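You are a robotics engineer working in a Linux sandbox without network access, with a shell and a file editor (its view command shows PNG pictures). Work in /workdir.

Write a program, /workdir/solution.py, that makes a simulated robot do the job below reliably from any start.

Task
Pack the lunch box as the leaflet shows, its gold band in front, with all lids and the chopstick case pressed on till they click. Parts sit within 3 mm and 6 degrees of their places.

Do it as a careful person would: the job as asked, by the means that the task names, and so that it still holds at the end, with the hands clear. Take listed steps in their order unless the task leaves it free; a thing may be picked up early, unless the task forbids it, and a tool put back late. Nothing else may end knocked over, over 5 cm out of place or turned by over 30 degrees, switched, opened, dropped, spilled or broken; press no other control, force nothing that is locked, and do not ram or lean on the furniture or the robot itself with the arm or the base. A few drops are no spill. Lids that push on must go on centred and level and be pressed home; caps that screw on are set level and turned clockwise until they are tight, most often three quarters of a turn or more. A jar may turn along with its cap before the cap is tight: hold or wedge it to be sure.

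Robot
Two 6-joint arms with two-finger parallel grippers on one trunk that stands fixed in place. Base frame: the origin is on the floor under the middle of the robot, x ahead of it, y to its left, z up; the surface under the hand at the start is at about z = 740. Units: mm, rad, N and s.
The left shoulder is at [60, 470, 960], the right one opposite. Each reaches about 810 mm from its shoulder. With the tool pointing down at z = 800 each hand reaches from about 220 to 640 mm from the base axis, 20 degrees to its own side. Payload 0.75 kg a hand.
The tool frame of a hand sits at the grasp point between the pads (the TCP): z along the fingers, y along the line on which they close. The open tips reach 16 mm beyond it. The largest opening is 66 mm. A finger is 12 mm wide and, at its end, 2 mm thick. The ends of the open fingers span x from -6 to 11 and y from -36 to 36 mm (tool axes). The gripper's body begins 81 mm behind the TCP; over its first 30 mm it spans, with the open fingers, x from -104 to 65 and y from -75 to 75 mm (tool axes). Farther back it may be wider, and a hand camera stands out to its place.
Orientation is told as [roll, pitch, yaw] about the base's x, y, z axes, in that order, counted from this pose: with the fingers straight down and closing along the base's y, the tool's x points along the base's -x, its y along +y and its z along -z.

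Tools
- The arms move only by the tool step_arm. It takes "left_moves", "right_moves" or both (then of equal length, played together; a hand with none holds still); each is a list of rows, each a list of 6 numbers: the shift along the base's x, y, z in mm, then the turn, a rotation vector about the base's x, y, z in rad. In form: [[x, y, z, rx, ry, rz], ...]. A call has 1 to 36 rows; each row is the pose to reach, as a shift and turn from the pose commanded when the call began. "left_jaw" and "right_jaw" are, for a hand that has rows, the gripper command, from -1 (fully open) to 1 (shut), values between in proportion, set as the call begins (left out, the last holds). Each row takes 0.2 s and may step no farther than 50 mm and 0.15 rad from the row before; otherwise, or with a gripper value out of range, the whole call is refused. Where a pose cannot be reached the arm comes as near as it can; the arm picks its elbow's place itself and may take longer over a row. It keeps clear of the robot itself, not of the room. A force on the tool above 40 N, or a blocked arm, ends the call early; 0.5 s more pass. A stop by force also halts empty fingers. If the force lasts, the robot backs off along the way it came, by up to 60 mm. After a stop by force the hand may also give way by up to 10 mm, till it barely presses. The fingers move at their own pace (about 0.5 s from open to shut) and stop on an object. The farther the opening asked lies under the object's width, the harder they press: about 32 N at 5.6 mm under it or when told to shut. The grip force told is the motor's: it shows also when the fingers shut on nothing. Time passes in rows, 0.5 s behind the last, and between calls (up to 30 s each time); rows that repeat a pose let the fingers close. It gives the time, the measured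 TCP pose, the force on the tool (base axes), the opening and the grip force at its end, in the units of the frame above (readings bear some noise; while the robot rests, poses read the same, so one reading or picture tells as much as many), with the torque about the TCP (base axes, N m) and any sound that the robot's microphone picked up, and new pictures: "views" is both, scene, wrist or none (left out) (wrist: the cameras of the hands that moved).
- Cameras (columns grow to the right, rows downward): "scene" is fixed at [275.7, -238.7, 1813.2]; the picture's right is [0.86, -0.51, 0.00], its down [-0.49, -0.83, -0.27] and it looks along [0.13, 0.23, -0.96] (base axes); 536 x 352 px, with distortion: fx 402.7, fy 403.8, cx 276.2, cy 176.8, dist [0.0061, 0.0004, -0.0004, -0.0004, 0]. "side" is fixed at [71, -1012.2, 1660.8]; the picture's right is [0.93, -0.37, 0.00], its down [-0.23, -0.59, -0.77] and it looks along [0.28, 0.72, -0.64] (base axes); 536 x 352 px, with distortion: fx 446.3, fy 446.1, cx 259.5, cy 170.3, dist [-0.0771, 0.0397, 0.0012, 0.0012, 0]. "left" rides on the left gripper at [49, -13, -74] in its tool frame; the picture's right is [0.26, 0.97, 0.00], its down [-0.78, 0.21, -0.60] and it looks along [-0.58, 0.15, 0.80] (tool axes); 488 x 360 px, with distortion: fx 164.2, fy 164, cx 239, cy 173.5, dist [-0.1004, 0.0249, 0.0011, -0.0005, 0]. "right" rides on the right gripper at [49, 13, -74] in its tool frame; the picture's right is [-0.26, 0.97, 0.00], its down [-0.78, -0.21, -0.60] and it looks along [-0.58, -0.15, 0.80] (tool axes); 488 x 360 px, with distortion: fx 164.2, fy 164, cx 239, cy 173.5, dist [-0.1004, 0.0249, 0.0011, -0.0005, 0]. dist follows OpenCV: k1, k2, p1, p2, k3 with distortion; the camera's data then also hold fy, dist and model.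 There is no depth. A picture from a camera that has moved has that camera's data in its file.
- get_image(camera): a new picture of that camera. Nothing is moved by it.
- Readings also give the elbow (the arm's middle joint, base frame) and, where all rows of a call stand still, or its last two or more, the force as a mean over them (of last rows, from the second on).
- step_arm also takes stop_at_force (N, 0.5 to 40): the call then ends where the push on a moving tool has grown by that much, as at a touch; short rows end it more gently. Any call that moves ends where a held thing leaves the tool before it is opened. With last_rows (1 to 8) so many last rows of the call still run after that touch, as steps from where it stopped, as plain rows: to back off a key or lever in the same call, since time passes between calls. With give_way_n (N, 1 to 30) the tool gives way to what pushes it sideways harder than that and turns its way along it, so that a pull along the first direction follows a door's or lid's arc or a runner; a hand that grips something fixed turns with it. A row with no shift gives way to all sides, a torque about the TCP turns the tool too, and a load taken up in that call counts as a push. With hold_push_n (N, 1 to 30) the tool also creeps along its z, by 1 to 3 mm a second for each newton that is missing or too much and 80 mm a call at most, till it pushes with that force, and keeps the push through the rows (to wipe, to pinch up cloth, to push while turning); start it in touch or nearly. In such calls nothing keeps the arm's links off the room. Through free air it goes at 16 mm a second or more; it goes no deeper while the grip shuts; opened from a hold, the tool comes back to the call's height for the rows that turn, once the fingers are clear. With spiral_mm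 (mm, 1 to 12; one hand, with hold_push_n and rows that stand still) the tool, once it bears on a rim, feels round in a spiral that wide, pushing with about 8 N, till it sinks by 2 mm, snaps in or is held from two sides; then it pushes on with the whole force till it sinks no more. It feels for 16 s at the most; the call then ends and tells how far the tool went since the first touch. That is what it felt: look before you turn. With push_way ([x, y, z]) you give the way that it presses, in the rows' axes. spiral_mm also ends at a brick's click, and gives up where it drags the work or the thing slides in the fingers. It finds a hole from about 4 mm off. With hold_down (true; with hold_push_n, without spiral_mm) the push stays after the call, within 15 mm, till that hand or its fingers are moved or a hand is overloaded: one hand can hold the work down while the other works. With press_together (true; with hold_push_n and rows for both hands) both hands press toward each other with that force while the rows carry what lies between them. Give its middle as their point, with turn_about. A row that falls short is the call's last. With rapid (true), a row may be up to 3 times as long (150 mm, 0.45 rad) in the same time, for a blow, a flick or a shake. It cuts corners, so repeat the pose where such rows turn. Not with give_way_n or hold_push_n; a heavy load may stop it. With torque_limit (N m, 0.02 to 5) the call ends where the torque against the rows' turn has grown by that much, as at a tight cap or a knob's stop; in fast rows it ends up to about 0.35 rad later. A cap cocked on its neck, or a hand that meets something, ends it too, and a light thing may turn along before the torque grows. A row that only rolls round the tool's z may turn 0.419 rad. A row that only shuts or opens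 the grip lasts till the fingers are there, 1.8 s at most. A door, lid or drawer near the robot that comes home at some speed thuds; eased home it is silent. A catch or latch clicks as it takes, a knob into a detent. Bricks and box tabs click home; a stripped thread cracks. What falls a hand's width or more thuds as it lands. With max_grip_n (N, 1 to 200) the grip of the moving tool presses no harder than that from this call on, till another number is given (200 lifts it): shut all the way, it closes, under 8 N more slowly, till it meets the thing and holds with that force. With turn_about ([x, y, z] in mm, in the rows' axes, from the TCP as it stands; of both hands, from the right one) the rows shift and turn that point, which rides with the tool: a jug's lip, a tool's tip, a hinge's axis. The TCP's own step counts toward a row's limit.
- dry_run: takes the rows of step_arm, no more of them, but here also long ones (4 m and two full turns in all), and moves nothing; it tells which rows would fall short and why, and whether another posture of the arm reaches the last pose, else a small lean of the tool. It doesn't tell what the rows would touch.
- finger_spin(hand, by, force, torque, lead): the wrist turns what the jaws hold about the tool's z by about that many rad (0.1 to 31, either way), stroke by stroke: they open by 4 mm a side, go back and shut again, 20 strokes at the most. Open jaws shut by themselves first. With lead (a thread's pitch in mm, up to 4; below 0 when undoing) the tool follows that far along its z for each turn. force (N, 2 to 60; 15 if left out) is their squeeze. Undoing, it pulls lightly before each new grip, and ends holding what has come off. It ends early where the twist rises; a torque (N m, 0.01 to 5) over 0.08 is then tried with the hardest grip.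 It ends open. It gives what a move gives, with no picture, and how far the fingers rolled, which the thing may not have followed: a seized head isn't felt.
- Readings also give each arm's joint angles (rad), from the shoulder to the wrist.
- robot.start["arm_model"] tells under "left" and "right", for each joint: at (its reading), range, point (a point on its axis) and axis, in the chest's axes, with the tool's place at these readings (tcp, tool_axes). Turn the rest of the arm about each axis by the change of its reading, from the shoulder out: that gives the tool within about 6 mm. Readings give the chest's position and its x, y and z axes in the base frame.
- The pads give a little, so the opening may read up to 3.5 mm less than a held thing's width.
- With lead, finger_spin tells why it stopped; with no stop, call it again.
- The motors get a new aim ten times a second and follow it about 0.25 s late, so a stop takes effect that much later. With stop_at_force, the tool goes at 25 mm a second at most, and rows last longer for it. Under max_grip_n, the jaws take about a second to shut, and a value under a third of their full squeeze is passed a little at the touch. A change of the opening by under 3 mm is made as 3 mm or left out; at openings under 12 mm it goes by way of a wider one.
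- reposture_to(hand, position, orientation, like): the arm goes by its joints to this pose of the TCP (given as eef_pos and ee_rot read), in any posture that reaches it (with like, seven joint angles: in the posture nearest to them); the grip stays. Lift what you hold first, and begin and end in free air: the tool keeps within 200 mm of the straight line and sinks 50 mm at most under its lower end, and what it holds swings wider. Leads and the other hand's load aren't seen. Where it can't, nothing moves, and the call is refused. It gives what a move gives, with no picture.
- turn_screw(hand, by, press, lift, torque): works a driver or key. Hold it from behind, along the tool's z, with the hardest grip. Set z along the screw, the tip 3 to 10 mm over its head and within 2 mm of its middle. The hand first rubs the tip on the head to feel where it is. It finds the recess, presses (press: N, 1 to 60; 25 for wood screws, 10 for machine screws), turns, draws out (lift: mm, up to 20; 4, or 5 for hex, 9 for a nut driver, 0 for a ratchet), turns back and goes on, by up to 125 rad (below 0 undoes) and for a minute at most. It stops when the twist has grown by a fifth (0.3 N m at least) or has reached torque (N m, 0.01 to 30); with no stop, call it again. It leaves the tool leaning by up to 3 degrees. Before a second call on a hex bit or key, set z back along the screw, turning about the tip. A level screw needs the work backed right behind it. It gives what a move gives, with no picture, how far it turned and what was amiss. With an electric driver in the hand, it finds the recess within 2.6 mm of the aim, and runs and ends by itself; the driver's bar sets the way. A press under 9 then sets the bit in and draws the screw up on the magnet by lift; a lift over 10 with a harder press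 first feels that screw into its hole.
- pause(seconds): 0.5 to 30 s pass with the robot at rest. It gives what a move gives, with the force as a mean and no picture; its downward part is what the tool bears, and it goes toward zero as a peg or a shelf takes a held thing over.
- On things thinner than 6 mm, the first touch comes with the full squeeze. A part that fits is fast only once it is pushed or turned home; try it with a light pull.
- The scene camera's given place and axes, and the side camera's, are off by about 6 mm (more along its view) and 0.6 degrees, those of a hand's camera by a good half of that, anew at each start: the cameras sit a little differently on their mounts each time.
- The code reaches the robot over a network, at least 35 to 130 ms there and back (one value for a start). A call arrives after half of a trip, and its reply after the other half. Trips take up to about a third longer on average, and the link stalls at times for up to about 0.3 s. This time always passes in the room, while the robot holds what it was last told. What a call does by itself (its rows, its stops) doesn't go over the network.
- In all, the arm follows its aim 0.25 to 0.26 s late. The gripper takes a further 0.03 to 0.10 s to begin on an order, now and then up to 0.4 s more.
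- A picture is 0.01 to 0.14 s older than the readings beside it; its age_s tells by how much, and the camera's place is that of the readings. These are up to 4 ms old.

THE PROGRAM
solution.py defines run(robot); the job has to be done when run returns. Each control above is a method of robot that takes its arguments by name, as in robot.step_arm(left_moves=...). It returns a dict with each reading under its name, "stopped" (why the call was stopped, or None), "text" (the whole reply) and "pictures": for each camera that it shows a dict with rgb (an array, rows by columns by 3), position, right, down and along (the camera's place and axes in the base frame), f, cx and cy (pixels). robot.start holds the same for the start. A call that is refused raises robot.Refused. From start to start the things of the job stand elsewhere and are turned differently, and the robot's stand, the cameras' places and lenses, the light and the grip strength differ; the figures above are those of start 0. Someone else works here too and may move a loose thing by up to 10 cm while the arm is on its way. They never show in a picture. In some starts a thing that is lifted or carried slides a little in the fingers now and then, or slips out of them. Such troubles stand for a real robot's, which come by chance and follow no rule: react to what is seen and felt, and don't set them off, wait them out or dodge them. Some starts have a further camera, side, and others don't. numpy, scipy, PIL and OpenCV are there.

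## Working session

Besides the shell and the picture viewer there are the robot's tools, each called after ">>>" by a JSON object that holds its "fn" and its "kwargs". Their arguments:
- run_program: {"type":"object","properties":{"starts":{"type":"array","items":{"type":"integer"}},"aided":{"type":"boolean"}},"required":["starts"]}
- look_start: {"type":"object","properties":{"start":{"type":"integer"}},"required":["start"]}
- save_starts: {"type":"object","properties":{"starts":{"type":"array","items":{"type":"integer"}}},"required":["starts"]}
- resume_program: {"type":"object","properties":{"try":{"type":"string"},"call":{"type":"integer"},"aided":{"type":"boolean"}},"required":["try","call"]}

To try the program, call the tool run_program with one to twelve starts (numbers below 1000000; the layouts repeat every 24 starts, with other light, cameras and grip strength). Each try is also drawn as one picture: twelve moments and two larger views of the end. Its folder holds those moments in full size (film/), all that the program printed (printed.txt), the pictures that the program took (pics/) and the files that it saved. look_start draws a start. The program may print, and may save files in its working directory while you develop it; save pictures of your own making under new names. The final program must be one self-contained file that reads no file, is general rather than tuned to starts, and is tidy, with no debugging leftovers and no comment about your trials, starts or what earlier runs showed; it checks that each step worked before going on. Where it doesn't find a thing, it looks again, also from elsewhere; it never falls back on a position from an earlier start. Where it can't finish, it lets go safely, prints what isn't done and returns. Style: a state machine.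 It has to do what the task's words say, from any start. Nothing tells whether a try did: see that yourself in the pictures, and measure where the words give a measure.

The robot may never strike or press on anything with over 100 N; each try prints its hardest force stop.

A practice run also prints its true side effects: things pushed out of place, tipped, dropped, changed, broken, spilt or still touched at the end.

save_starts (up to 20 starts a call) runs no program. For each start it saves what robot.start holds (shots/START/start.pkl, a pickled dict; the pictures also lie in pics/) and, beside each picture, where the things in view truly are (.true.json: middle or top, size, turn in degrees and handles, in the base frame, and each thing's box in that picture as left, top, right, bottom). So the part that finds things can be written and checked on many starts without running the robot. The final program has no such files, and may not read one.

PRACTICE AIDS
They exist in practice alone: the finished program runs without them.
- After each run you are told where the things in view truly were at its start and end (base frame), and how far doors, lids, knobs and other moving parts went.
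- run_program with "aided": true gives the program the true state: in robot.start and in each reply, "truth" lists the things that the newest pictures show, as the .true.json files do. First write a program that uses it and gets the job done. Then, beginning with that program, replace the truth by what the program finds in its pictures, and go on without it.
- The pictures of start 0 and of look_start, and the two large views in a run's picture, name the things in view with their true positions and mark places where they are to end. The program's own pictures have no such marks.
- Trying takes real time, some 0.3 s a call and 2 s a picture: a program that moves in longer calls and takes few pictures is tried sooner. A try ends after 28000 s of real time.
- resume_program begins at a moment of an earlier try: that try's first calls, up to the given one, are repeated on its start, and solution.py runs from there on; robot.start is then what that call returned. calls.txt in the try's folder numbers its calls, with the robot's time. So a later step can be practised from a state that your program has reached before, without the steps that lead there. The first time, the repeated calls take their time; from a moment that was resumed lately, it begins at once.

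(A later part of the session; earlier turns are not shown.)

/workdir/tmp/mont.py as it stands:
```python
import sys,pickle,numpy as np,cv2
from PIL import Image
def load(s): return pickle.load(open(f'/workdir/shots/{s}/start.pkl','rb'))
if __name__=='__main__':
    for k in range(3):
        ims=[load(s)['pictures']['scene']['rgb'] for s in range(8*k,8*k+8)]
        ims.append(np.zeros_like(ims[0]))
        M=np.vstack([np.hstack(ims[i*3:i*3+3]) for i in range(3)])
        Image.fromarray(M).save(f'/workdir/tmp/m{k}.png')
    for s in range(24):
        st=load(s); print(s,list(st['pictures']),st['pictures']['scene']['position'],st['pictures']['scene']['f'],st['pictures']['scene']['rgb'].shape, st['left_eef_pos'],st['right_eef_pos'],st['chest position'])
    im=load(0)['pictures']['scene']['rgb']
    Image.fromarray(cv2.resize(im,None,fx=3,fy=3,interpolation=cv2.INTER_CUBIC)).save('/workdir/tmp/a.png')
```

View /workdir/tmp/a.png

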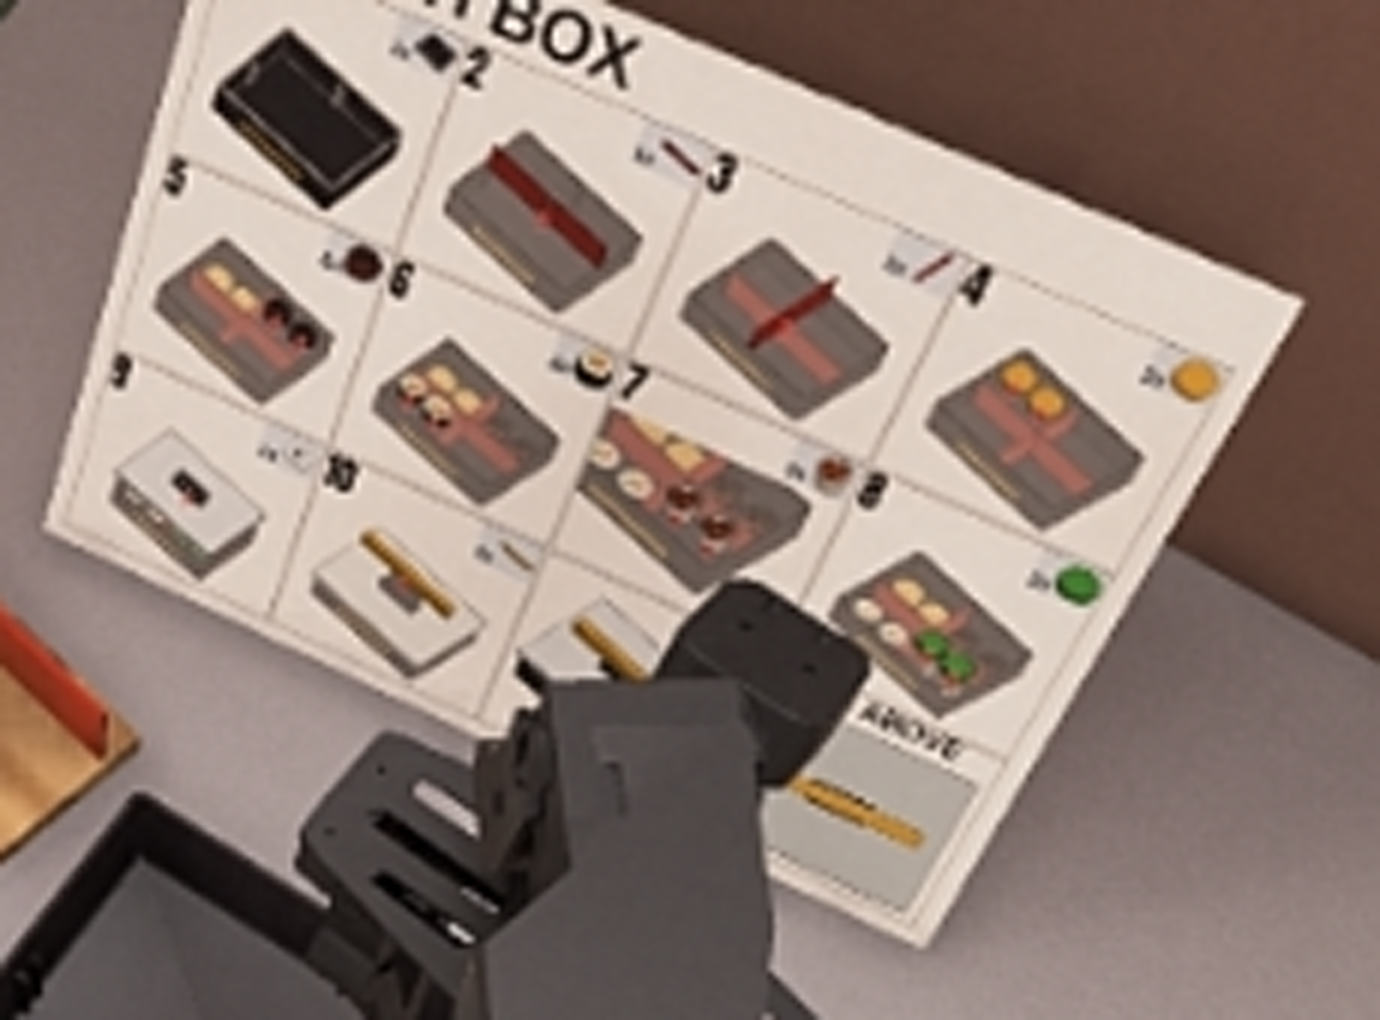

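View /workdir/tmp/b.png

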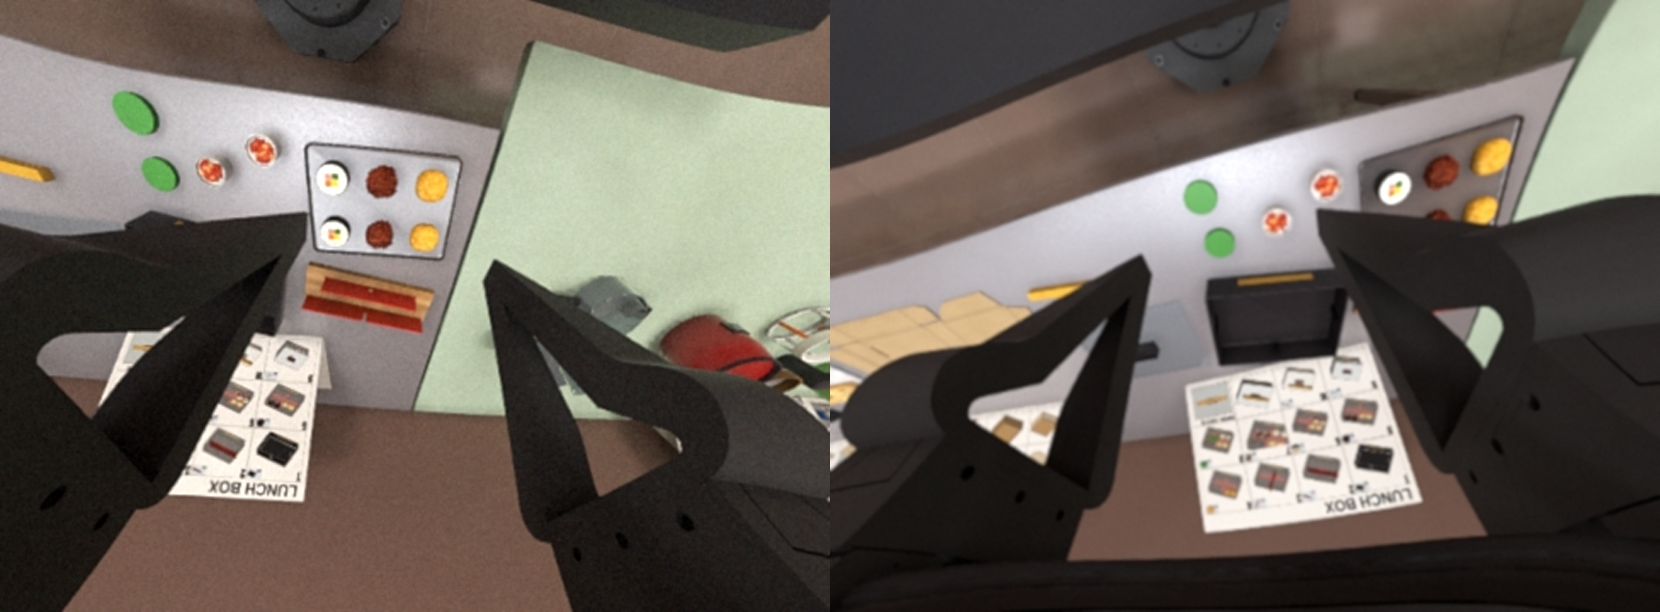

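View /workdir/runs/003_start23/pics/000_scene.png

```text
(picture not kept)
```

```bash
cd /workdir; ls -R runs | head -30; cat > tmp/leaf.py <<'E'
import sys,pickle,numpy as np,cv2
from PIL import Image
from mont import load
ims=[]
for s in (17,23,2,9):
    st=load(s)
    ims.append(np.hstack([st['pictures'][c]['rgb'] for c in ('left','right')]+[cv2.copyMakeBorder(st['pictures']['side']['rgb'],0,8,0,0,0)]))
Image.fromarray(np.vstack(ims)).save('/workdir/tmp/b.png')
E
cd tmp; python3 leaf.py
```

```text
runs:
003_start23

runs/003_start23:
pics

runs/003_start23/pics:
000_left.json
000_left.png
000_right.json
000_right.png
000_scene.json
000_scene.png
000_side.json
000_side.png
```

View /workdir/tmp/b.png

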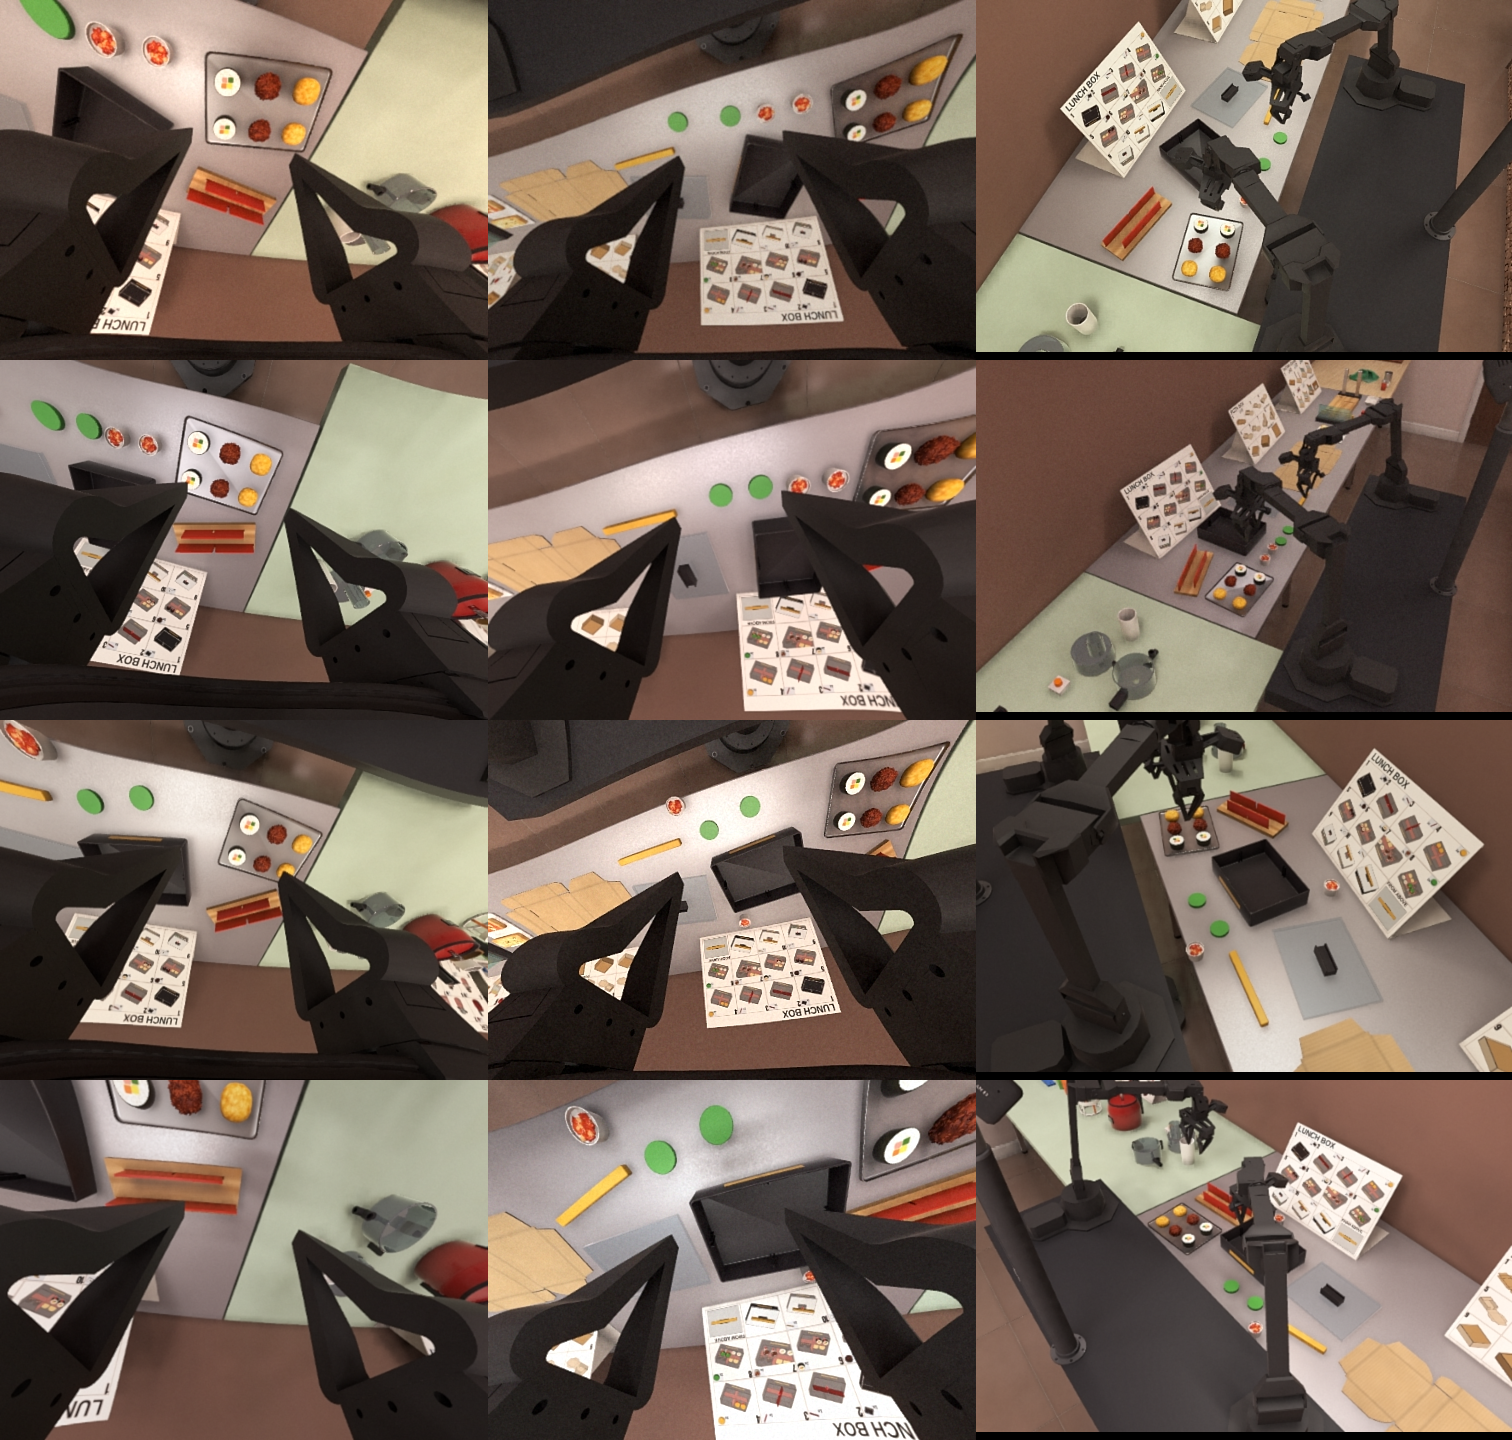

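```bash
cd /workdir; cat > tmp/geo.py <<'E'
import numpy as np, cv2, pickle
from PIL import Image
def K(p): return np.array([[p['f'],0,p['cx']],[0,p.get('fy',p['f']),p['cy']],[0,0,1.]])
def RC(p): return np.array([p['right'],p['down'],p['along']]).T
def ray(p,uv):
    n=cv2.undistortPointsIter(np.array(uv,float).reshape(-1,1,2),K(p),np.array(p['dist'],float),None,None,(3,50,1e-8)).reshape(-1,2)
    d=np.c_[n,np.ones(len(n))]@RC(p).T
    return d/np.linalg.norm(d,axis=1)[:,None]
def onz(p,uv,z):
    d=ray(p,uv); o=np.array(p['position']); return o+d*((z-o[2])/d[:,2])[:,None]
def tri(obs):
    A=np.zeros((3,3));b=np.zeros(3)
    for p,uv in obs:
        d=ray(p,[uv])[0]; M=np.eye(3)-np.outer(d,d); A+=M; b+=M@p['position']
    return np.linalg.solve(A,b)
def load(s): return pickle.load(open(f'/workdir/shots/{s}/start.pkl','rb'))
def save(im,name,k=1):
    if k!=1: im=cv2.resize(im,None,fx=k,fy=k,interpolation=cv2.INTER_CUBIC)
    Image.fromarray(im).save('/workdir/tmp/'+name+'.png')
E
cd tmp; python3 -c "
from geo import *
s=load(10)['pictures']
print(onz(s['scene'],[(260+45/6,525/6),(260+922/6,945/6)],740))
save(np.hstack([s['scene']['rgb'],s['side']['rgb']]),'a',1.5)
"
```

```text
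[[ 605.23872393  121.54455689  740.        ]
 [ 649.27419398 -293.70542792  740.        ]]
```

View /workdir/tmp/a.png

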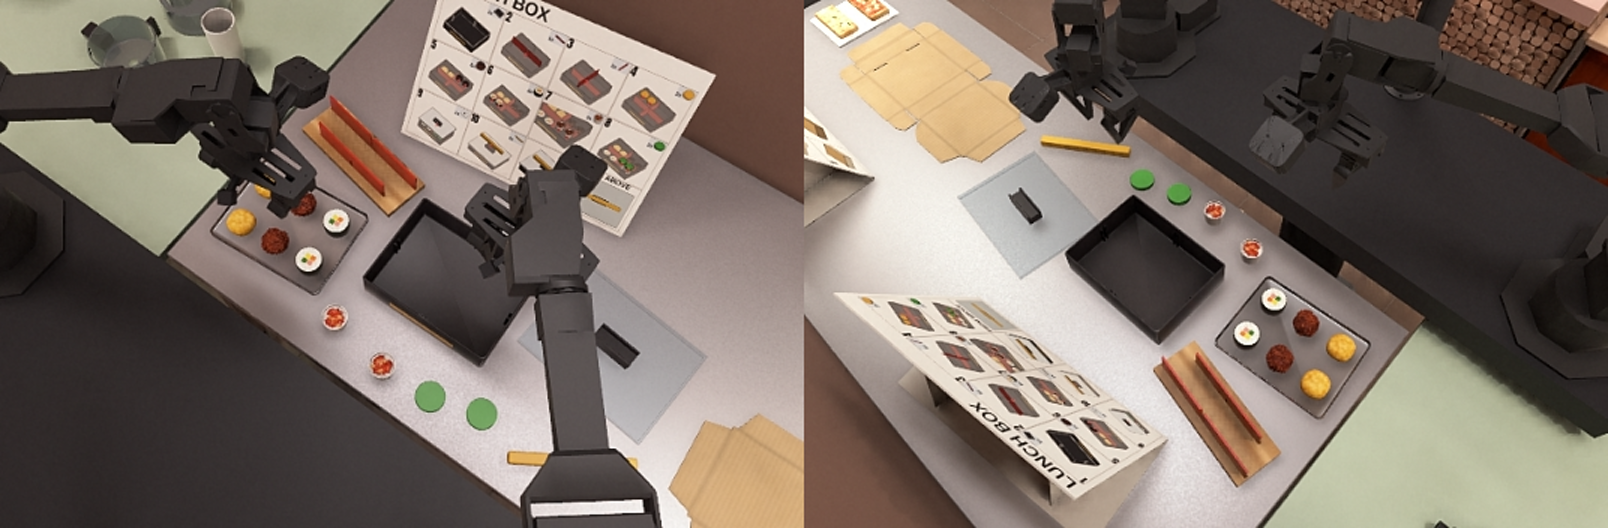

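```bash
cd /workdir/tmp; python3 -c "
from geo import *
s=load(10)['pictures']
a=tri([(s['scene'],(715/1.5,75/1.5)),(s['side'],((836-804)/1.5,294/1.5))]);print(a)
b=tri([(s['scene'],(402/1.5,131/1.5)),(s['side'],((1167-804)/1.5,440/1.5))]);print(b)
c=np.array([649,-294,740]);print(np.linalg.norm(a-c),np.degrees(np.arctan2(a[2]-740,np.linalg.norm((a-c)[:2]))))
"
cat > /workdir/dev.py <<'E'
import numpy as np, pickle, time
from scipy.spatial.transform import Rotation as Rot
R0=np.diag([-1.,1,-1])
def rot(r): return Rot.from_euler('xyz',r).as_matrix()@R0
class Dev:
    def __init__(s,robot):
        s.robot=robot; s.r=robot.start; s.log=[('start',None,robot.start,None)]
        s.cmd={h:(np.array(s.r[h+'_eef_pos'],float),rot(s.r[h+'_ee_rot'])) for h in ('left','right')}
    def meas(s,h): return np.array(s.r[h+'_eef_pos'],float),rot(s.r[h+'_ee_rot'])
    def call(s,name,**k):
        r=getattr(s.robot,name)(**k)
        if 'left_eef_pos' in r: s.r=r
        s.log.append((name,k,r,dict(s.cmd))); return r
    def go(s,h,p,R=None,step=30,hold=0,**k):
        p0,Ra=s.cmd[h]; R=Ra if R is None else R
        d=np.array(p,float)-p0; w=Rot.from_matrix(R@Ra.T).as_rotvec()
        n=int(max(1,np.ceil(np.linalg.norm(d)/step),np.ceil(np.linalg.norm(w)/.12)))
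        if n+hold>36:
            s.go(h,p0+d/2,Rot.from_rotvec(w/2).as_matrix()@Ra,step); return s.go(h,p,R,step,hold,**k)
        rows=[[float(x) for x in np.r_[d,w]*(i+1)/n] for i in range(n)]; rows+=[rows[-1]]*hold
        s.cmd[h]=(np.array(p,float),R)
        r=s.call('step_arm',**{h+'_moves':rows},**k)
        mp,mR=s.meas(h)
        print(len(s.log)-1,h,'t',r['time_s'],'cmd',np.round(p,1),'err',np.round(mp-p,1),np.round(np.degrees(Rot.from_matrix(mR@R.T).as_rotvec()),2),'F',r[h+'_force'],'w',r[h+'_gripper_width'],r[h+'_grip_force'],r['stopped'])
        return r
    def dump(s,name='log.pkl'): pickle.dump(s.log,open(name,'wb'))
CAM={'left':np.array([49,-13,-74.]),'right':np.array([49,13,-74.])}
E
cat > /workdir/solution.py <<'E'
import sys,os
print(os.getcwd(),os.listdir('.'))
try:
    print(os.listdir('/workdir'))
except Exception as e: print(e)
E
cat /workdir/dev.py >> /workdir/solution.py
cat >> /workdir/solution.py <<'E'
def run(robot):
    d=Dev(robot)
    print([m for m in dir(robot) if not m.startswith('_')])
    r=d.go('left',[300,380,1050],rot([0,0,0]),views='both')
    print(r['text']); print([k for k in r])
    r=d.go('right',[330,-300,1000],rot([0,0,0]))
    r=d.call('get_image',camera='scene'); print(r['text'],list(r))
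    r=d.call('dry_run',right_moves=[[100,0,0,0,0,0],[500,0,0,0,0,0]]); print(r['text'],list(r))
    # box from several sides
    for p,y in (([400,-122,900],0),([400,-122,860],0),([423,-150,860],np.pi/2),([423,-90,860],-np.pi/2)):
        d.go('right',p,rot([0,0,y]),views='wrist')
    for p,y in (([470,-387,830],0),([481,-387,810],0),([481,-420,800],np.pi/2),([481,-440,790],np.pi/2)):
        d.go('right',[p[0],p[1],880],rot([0,0,y]))
        d.go('right',p,rot([0,0,y]),views='wrist')
    d.go('right',[400,-400,900],rot([0,0,0]))
    for p,y in (([279,-276,790],0),([249,-112,800],0)):
        d.go('right',[p[0],p[1],880],rot([0,0,y]))
        d.go('right',p,rot([0,0,y]),views='wrist')
    d.go('right',[300,-350,950],rot([0,0,0]))
    for p,y in (([480,140,860],0),([470,140,830],0),([530,150,840],-np.pi/2),([340,157,830],0),([315,153,800],0)):
        d.go('left',[p[0],p[1],900],rot([0,0,y]))
        d.go('left',p,rot([0,0,y]),views='wrist')
    d.go('left',[300,380,1000],rot([0,0,0]))
    d.dump()
E
```

```text
[ 795.99977152 -281.50152188 1004.16225794]
[605.09876589 114.32793521 748.56170503]
302.5670889282432 60.817380961091445
```

>>> {"fn": "run_program", "kwargs": {"starts": [10], "aided": true}}

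```text
start 10: the program ran to its end; ended at 63 s after 33 calls; force stops 0; side effects: none; picture: runs/004_start10/film.png
truly, at the start (base frame, mm): lunch box middle [423.0, -122.0, 767.0], turned -90.0 degrees; long divider middle [552.0, 129.0, 767.0], turned -102.0 degrees; short divider middle [505.0, 139.0, 767.0], turned -102.0 degrees; small croquette middle [309.0, 222.0, 757.0], turned -86.0 degrees; small croquette middle [389.0, 228.0, 757.0], turned -86.0 degrees; chicken bite middle [315.0, 153.0, 760.0], turned -86.0 degrees; chicken bite middle [395.0, 159.0, 760.0], turned -86.0 degrees; rice roll slice middle [320.0, 86.0, 755.0], turned -86.0 degrees; rice roll slice middle [400.0, 92.0, 755.0], turned -86.0 degrees; kimchi cup middle [267.0, -6.0, 754.0], turned -3.0 degrees; kimchi cup middle [249.0, -112.0, 754.0], turned -117.0 degrees; cup lid middle [255.0, -197.0, 745.0], turned -112.0 degrees; cup lid middle [279.0, -276.0, 745.0], turned -109.0 degrees; lunch box lid middle [481.0, -387.0, 757.0], turned -97.0 degrees; chopstick case middle [298.0, -422.0, 749.0], turned -58.0 degrees; steel food tray middle [355.0, 157.0, 745.0], turned -86.0 degrees
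truly, at the end (base frame, mm): lunch box middle [423.0, -122.0, 767.0], turned -90.0 degrees; long divider middle [552.0, 129.0, 767.0], turned -102.0 degrees; short divider middle [505.0, 139.0, 767.0], turned -102.0 degrees; small croquette middle [309.0, 222.0, 757.0], turned -86.0 degrees; small croquette middle [389.0, 228.0, 757.0], turned -86.0 degrees; chicken bite middle [345.0, 147.0, 760.0], turned -81.0 degrees; chicken bite middle [395.0, 159.0, 760.0], turned -86.0 degrees; rice roll slice middle [320.0, 86.0, 755.0], turned -86.0 degrees; rice roll slice middle [400.0, 92.0, 755.0], turned -86.0 degrees; kimchi cup middle [267.0, -6.0, 754.0], turned -3.0 degrees; kimchi cup middle [249.0, -112.0, 754.0], turned -117.0 degrees; cup lid middle [255.0, -197.0, 745.0], turned -112.0 degrees; cup lid middle [279.0, -276.0, 745.0], turned -109.0 degrees; lunch box lid middle [481.0, -387.0, 757.0], turned -97.0 degrees; chopstick case middle [298.0, -422.0, 749.0], turned -58.0 degrees; pizza box lid flap middle [408.0, -580.0, 741.0], turned to 0.0 degrees (shut 90.0, open 0.0)
truly, parts that move: pizza box lid flap turns from 90 (shut) to 0 (open) degrees: 0 at the start, 0 to 0 on the way, 0 at the end
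17  1.43 -0.12] F [-0.6, -0.5, -5.7] w 65.9 0.1 None
12 right t 23.7 cmd [ 481 -387  810] err [-0.9  0.2  5.7] [ 0.57 -0.4  -0.17] F [1.7, -0.4, 3.0] w 65.9 0.0 None
13 right t 27.1 cmd [ 481 -420  880] err [-5.6  0.5 -9. ] [ 0.7   2.98 -0.31] F [0.7, 0.6, -5.2] w 65.9 0.1 None
14 right t 28.2 cmd [ 481 -420  800] err [-0.2  0.6  7.1] [ 0.8   1.09 -0.21] F [0.6, 1.1, 3.3] w 65.9 0.0 None
15 right t 29.4 cmd [ 481 -440  880] err [-6.9  1.8 -8.8] [ 0.81  2.98 -0.14] F [2.1, 0.0, -5.4] w 65.9 0.1 None
16 right t 30.6 cmd [ 481 -440  790] err [-0.8  0.8  6.3] [ 0.8   1.2  -0.09] F [1.0, 0.3, 2.2] w 65.9 0.2 None
17 right t 34.0 cmd [ 400 -400  900] err [-0.5 -0.6 -0.7] [0.52 0.29 0.17] F [8.1, 1.4, -1.7] w 65.9 0.1 None
18 right t 35.8 cmd [ 279 -276  880] err [-0.4 -2.1  2.1] [ 0.11  0.11 -0.11] F [5.8, 5.9, -2.6] w 65.9 0.1 None
19 right t 37.0 cmd [ 279 -276  790] err [ 0.2 -1.7  8.1] [ 0.8  -0.8  -0.17] F [1.7, 1.4, 2.8] w 65.9 0.0 None
20 right t 39.0 cmd [ 249 -112  880] err [-1.8 -4.2  2.2] [ 0.29 -0.57  0.  ] F [-4.0, -6.5, 0.1] w 65.9 0.0 None
21 right t 40.1 cmd [ 249 -112  800] err [ 0.2 -0.9  6.3] [ 0.63 -0.8  -0.11] F [-0.4, 1.1, 3.7] w 65.9 0.1 None
22 right t 42.7 cmd [ 300 -350  950] err [-2.6 -0.9 -1. ] [ 0.11  0.4  -0.11] F [0.8, 1.3, -5.3] w 65.9 0.1 None
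23 left t 45.7 cmd [480 140 900] err [-4.4  4.2  0.7] [-0.17  0.29 -0.23] F [-11.0, 9.5, -1.0] w 65.9 0.1 None
24 left t 46.7 cmd [480 140 860] err [-1.4  2.1  6. ] [-0.52 -0.11 -0.12] F [2.8, -1.4, 4.2] w 65.9 0.1 None
25 left t 47.7 cmd [470 140 900] err [ -3.9   4.8 -14.4] [ 0.69  1.49 -0.18] F [3.7, -2.2, -5.2] w 65.9 0.3 None
26 left t 48.9 cmd [470 140 830] err [-0.7  3.   6.5] [-0.52 -0.23 -0.12] F [2.1, -1.5, 3.0] w 65.9 0.0 None
27 left t 52.4 cmd [530 150 900] err [-3.4  1.2 -0.4] [0.11 1.78 0.1 ] F [-16.7, 11.5, -2.5] w 65.9 0.1 None
28 left t 53.4 cmd [530 150 840] err [-2.2  1.   5.1] [-0.11  1.49 -0.01] F [2.5, -1.0, 3.2] w 65.9 0.1 None
29 left t 56.8 cmd [340 157 900] err [-1.2  1.8 -3.3] [ 0.12  0.69 -0.12] F [7.0, -8.8, -2.0] w 65.9 0.1 None
30 left t 58.0 cmd [340 157 830] err [-0.5  2.1  7.7] [-0.69 -0.23 -0.  ] F [1.7, -0.8, 3.6] w 65.9 0.0 None
31 left t 59.2 cmd [315 153 900] err [-2.9  5.9 -8. ] [ 0.69  0.97 -0.01] F [0.7, 0.5, -6.0] w 65.9 0.0 None
32 left t 60.6 cmd [315 153 800] err [-0.1  1.8  7.9] [-0.57 -0.29 -0.  ] F [2.6, -2.3, 3.9] w 65.9 0.1 None
33 left t 63.4 cmd [ 300  380 1000] err [-3.   1.8 -0.6] [-0.29  0.97  0.  ] F [0.1, 0.7, -6.0] w 65.9 0.0 None
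```

```bash
cd /workdir; ls runs/004_start10 runs/004_start10/pics; head -c 5000 runs/004_start10/printed.txt; head -5 runs/004_start10/calls.txt
```

```text
runs/004_start10:
calls.txt
film
film.png
log.pkl
pics
printed.txt
solution.py

runs/004_start10/pics:
000_left.json
000_left.png
000_right.json
000_right.png
000_scene.json
000_scene.png
000_side.json
000_side.png
001_left.json
001_left.png
001_scene.json
001_scene.png
003_scene.json
003_scene.png
005_right.json
005_right.png
006_right.json
006_right.png
007_right.json
007_right.png
009_right.json
009_right.png
012_right.json
012_right.png
015_right.json
015_right.png
017_right.json
017_right.png
020_right.json
020_right.png
024_right.json
024_right.png
026_right.json
026_right.png
031_left.json
031_left.png
033_left.json
033_left.png
036_left.json
036_left.png
038_left.json
038_left.png
041_left.json
041_left.png
/workdir/runs/004_start10 ['.link', 'solution.py', 'printed.txt', 'pics']
['shots', 'solution.py', 'tmp', 'dev.py', 'pics', 'start0', 'runs']
['Refused', 'start']
1 left t 2.8 cmd [ 300  380 1050] err [ 0.6 -0.3  4.8] [-0.12  0.52  0.17] F [7.3, -3.0, 4.5] w 65.9 0.0 None
time_s: 2.8
left_eef_pos: [300.6, 379.7, 1054.8]
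left_ee_rot: [-0.002, 0.009, 0.003]
left_force: [7.3, -3.0, 4.5]
left_wrist_torque: [0.17, 0.19, 0.04]
left_gripper_width: 65.9
left_grip_force: 0.0
left_joint angles: [0.354, -0.332, 0.0, 1.93, 0.005, 1.55, 0.356]
left_elbow: [21.1, 483.9, 1262.9]
right_eef_pos: [390.6, -217.3, 1034.0]
right_ee_rot: [-0.011, 0.012, 0.004]
right_force: [-1.8, -1.1, -1.8]
right_wrist_torque: [0.08, -0.08, -0.05]
right_gripper_width: 65.9
right_grip_force: 0.1
right_joint angles: [0.653, 0.206, 0.0, 1.391, 0.0, 1.56, 0.649]
right_elbow: [155.0, -397.0, 1241.9]
left joints allow a turn about the tool's z of: [3.316, -2.618]
chest position: [0.0, 0.0, 959.8]
chest axes: [[1.0, 0.0, 0.0], [0.0, 1.0, 0.0], [0.0, 0.0, 1.0]]
['stopped', 'text', 'time_s', 'left_eef_pos', 'left_ee_rot', 'left_force', 'left_wrist_torque', 'left_gripper_width', 'left_grip_force', 'left_joint angles', 'left_elbow', 'right_eef_pos', 'right_ee_rot', 'right_force', 'right_wrist_torque', 'right_gripper_width', 'right_grip_force', 'right_joint angles', 'right_elbow', "left joints allow a turn about the tool's z of", 'chest position', 'chest axes', 'truth', 'pictures']
2 right t 4.2 cmd [ 330 -300 1000] err [0.1 2.4 1.1] [-0.11  0.11  0.  ] F [6.9, 6.0, 1.3] w 65.9 0.0 None
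taken ['stopped', 'text', 'taken', 'truth', 'pictures']
right hand would fall short: row 2 (row 2: the arm is stretched; short by 239.0 mm and 0.0 rad; no clear posture reaches the last pose from here) ['stopped', 'text', 'right hand would fall short', 'truth', 'pictures']
5 right t 6.5 cmd [ 400 -122  900] err [-2.6 -3.3  0.8] [ 0.   -0.34  0.11] F [-7.1, -7.8, -0.2] w 65.9 0.1 None
6 right t 7.5 cmd [ 400 -122  860] err [-0.6 -1.7  5.5] [ 0.29 -0.57  0.  ] F [1.7, 0.4, 3.2] w 65.9 0.0 None
7 right t 11.1 cmd [ 423 -150  860] err [-3.5 -2.2  0.9] [ 0.18  1.37 -0.39] F [-6.7, -5.5, -0.3] w 65.9 0.1 None
8 right t 17.1 cmd [423 -90 860] err [-1.3 -3.1 -0.4] [-1.6  -0.    0.16] F [-8.4, -9.9, 0.3] w 65.9 0.1 None
9 right t 20.5 cmd [ 470 -387  880] err [-2.1  0.1 -5.9] [ 0.29  0.92 -0.52] F [6.2, 1.2, -3.4] w 65.9 0.1 None
10 right t 21.5 cmd [ 470 -387  830] err [-0.1  0.4  6.4] [ 0.51 -0.29 -0.29] F [0.7, 0.3, 3.8] w 65.9 0.1 None
11 right t 22.5 cmd [ 481 -387  880] err [ -5.9  -0.6 -10.3] [ 0.17  1.43 -0.12] F [-0.6, -0.5, -5.7] w 65.9 0.1 None
12 right t 23.7 cmd [ 481 -387  810] err [-0.9  0.2  5.7] [ 0.57 -0.4  -0.17] F [1.7, -0.4, 3.0] w 65.9 0.0 None
13 right t 27.1 cmd [ 481 -420  880] err [-5.6  0.5 -9. ] [ 0.7   2.98 -0.31] F [0.7, 0.6, -5.2] w 65.9 0.1 None
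14 right t 28.2 cmd [ 481 -420  800] err [-0.2  0.6  7.1] [ 0.8   1.09 -0.21] F [0.6, 1.1, 3.3] w 65.9 0.0 None
15 right t 29.4 cmd [ 481 -440  880] err [-6.9  1.8 -8.8] [ 0.81  2.98 -0.14] F [2.1, 0.0, -5.4] w 65.9 0.1 None
16 right t 30.6 cmd [ 481 -440  790] err [-0.8  0.8  6.3] [ 0.8   1.2  -0.09] F [1.0, 0.3, 2.2] w 65.9 0.2 None
17 right t 34.0 cmd [ 400 -400  900] err [-0.5 -0.6 -0.7] [0.52 0.29 0.17] F [8.1, 1.4, -1.7] w 65.9 0.1 None
18 right t 35.8 cmd [ 279 -276  880] err [-0.4 -2.1  2.1] [ 0.11  0.11 -0.11] F [5.8, 5.9, -2.6] w 65.9 0.1 None
19 right t 37.0 cmd [ 279 -276  790] err [ 0.2 -1.7  8.1] [ 0.8  -0.8  -0.17] F [1.7, 1.4, 2.8] w 65.9 0.0 None
20 right t 39.0 cmd [ 249 -112  880] err [-1.8 -4.2  2.2] [ 0.29 -0.57  0.  ] F [-4.0, -6.5, 0.1] w 65.9 0.0 None
21 right t 40.1 cmd [ 249 -112  800] err [ 0.2 -0.9  6.3] [ 0.63 -0.8  -0.11] F [-0.4, 1.1, 3.7] w 65.9 0.1 None
22 right t 42.7 cmd [ 300 -350  950] err [-2.6 -0.9 -1. ] [ 0.11  0.4  -0.11] F [0.8, 1.3, -5.3] w 65.9 0.1 None
23 left t 45.7 cmd [480 140 900] err [-4.4  4.2  0.7] [-0.17  0.29 -0.23] F [-11.0, 9.5, -1.0] w 65.9 0.1 None
24 left t 46.7 cmd [480 140 860] err [-1.4  2.1  6. ] [-0.52 -0.11 -0.12] F [2.8, -1.4, 4.2] w 65.9 0.1 None
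25 left t 47.7 cmd [470 140 900] err [ -3.9   4.8 -14.4] [ 0.69  1.49 -0.18] F [3.7, -2.2, -5.2] w 65.9 0.3 None
26 left t 48.9 cmd [470 140 830] err [-0.7  3.   6.5] [-0.52 -0.23 -0.12] F [2.1, -1.5, 3.0] w 65.9 0.0 None
27 left t 52.4 cmd [530 150 900] err [-3.4  1.2 -0.4] [0.11 1.78 0.1 ] F [-16.7, 11.5, -2.5] w 65.9 0.1 None
28 left t 53.4 cmd [530 150 840] err [-2.2  1.   5.1] [-0.11  1.49 -0.01] F [2.5, -1.0, 3.2] w 65.9 0.1 None
29 left t 56.8 cmd [340 157 900] err [-1.2  1.8 -3.3] [ 0.12  0.69 -0.12] F [7.0, -8.8, -2.0] w 65.9 0.1 None
30 left t 58.0 cmd [340 157 830] err [-0.5  2.1  7.7] [-0.69 -0.23 -0.  ] F [1.7, -0.8, 3.6] w 65.9 0.0 None
31 left t 59.2 cmd [315 153 900] err [-2.9  5.9 -8. ] [ 0.69  0.97 -0.01] F [0.7, 0.5, -6.0] w 65.9 0.0 None
32 left t 60.6 cmd [315 153 800] err [-0.1  1.8  7.9] [-0.57 -0.29 -0.  ] F [2.6, -2.3, 3.9] w 65.9 0.1 None
33 left t 63.4 cmd [ 300  380 1000] er1 2.8 s step_arm
2 4.2 s step_arm
3 4.3 s get_image
4 4.3 s dry_run
5 6.5 s step_arm
```

View /workdir/runs/004_start10/film.png

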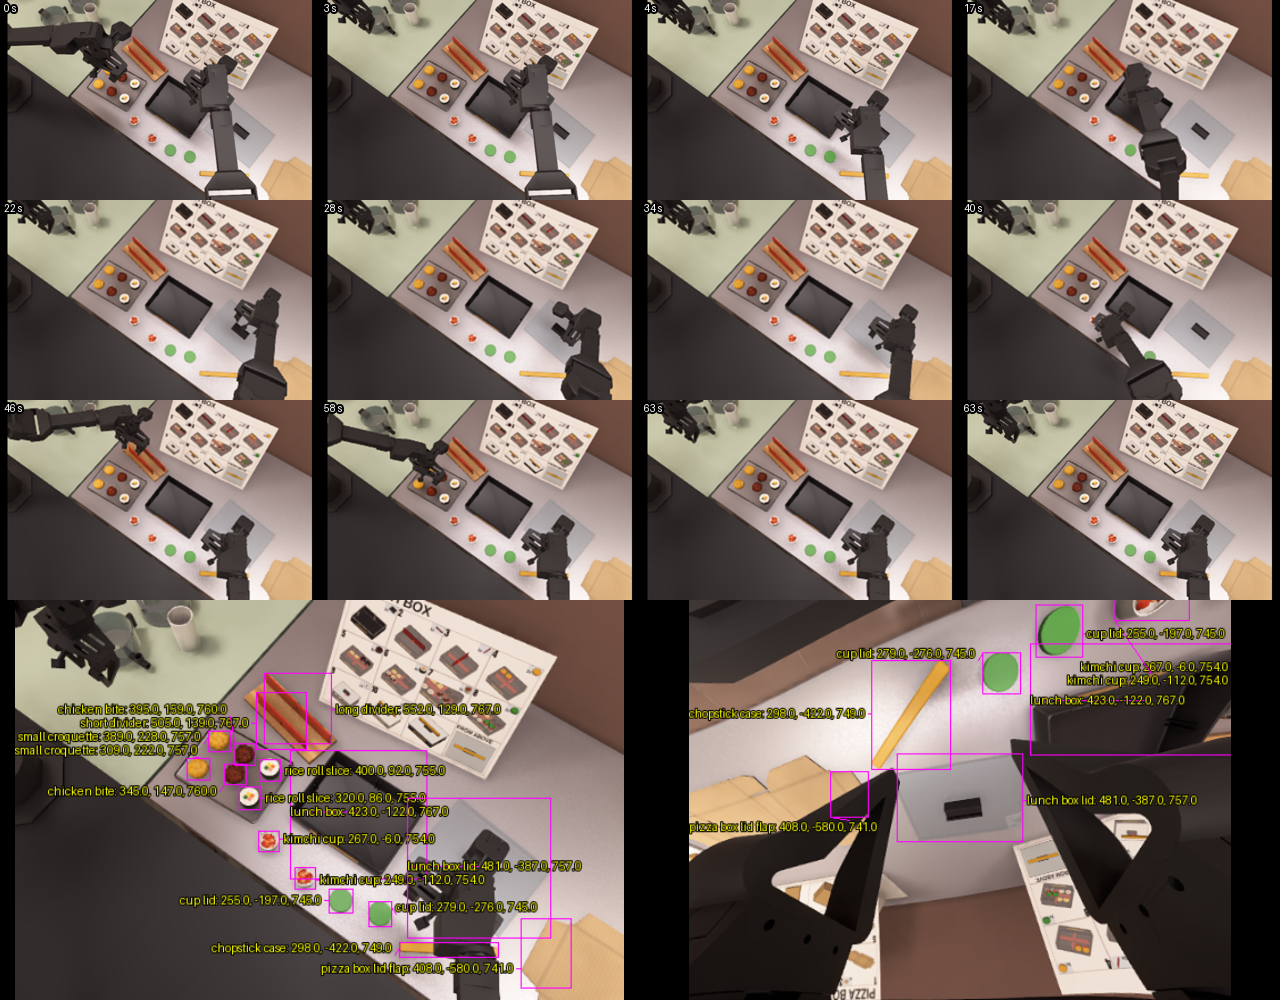

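```bash
cd /workdir/tmp; cat >> geo.py <<'E'
def logpics(run,cam=None):
    L=pickle.load(open(f'/workdir/runs/{run}/log.pkl','rb')); out=[]
    for i,(n,k,r,c) in enumerate(L):
        for c_,p in (r.get('pictures') or {}).items():
            if cam is None or c_ in cam: out.append((i,c_,p,r))
    return out
def grid(ims,cols,k=1,labels=None,gamma=1):
    out=[]
    for j,im in enumerate(ims):
        if gamma!=1: im=(255*(im/255.)**gamma).astype(np.uint8)
        if k!=1: im=cv2.resize(im,None,fx=k,fy=k,interpolation=cv2.INTER_CUBIC)
        im=np.ascontiguousarray(im).copy()
        if labels: cv2.putText(im,str(labels[j]),(5,18),0,.6,(255,255,0),2)
        out.append(im)
    H=max(i.shape[0] for i in out);W=max(i.shape[1] for i in out)
    out=[cv2.copyMakeBorder(i,0,H-i.shape[0],0,W-i.shape[1],0) for i in out]
    while len(out)%cols: out.append(np.zeros_like(out[0]))
    return np.vstack([np.hstack(out[i:i+cols]) for i in range(0,len(out),cols)])
E
python3 -c "
from geo import *
P=[p for p in logpics('004_start10',('left','right')) if p[0]>1]
print([p[0] for p in P])
for k,n in enumerate('abcd'):
    Q=P[4*k:4*k+4]
    save(grid([p[2]['rgb'] for p in Q],2,1.7,[p[0] for p in Q],0.6),n)
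"
```

```text
[5, 6, 7, 8, 10, 12, 14, 16, 19, 21, 24, 26, 28, 30, 32]
```

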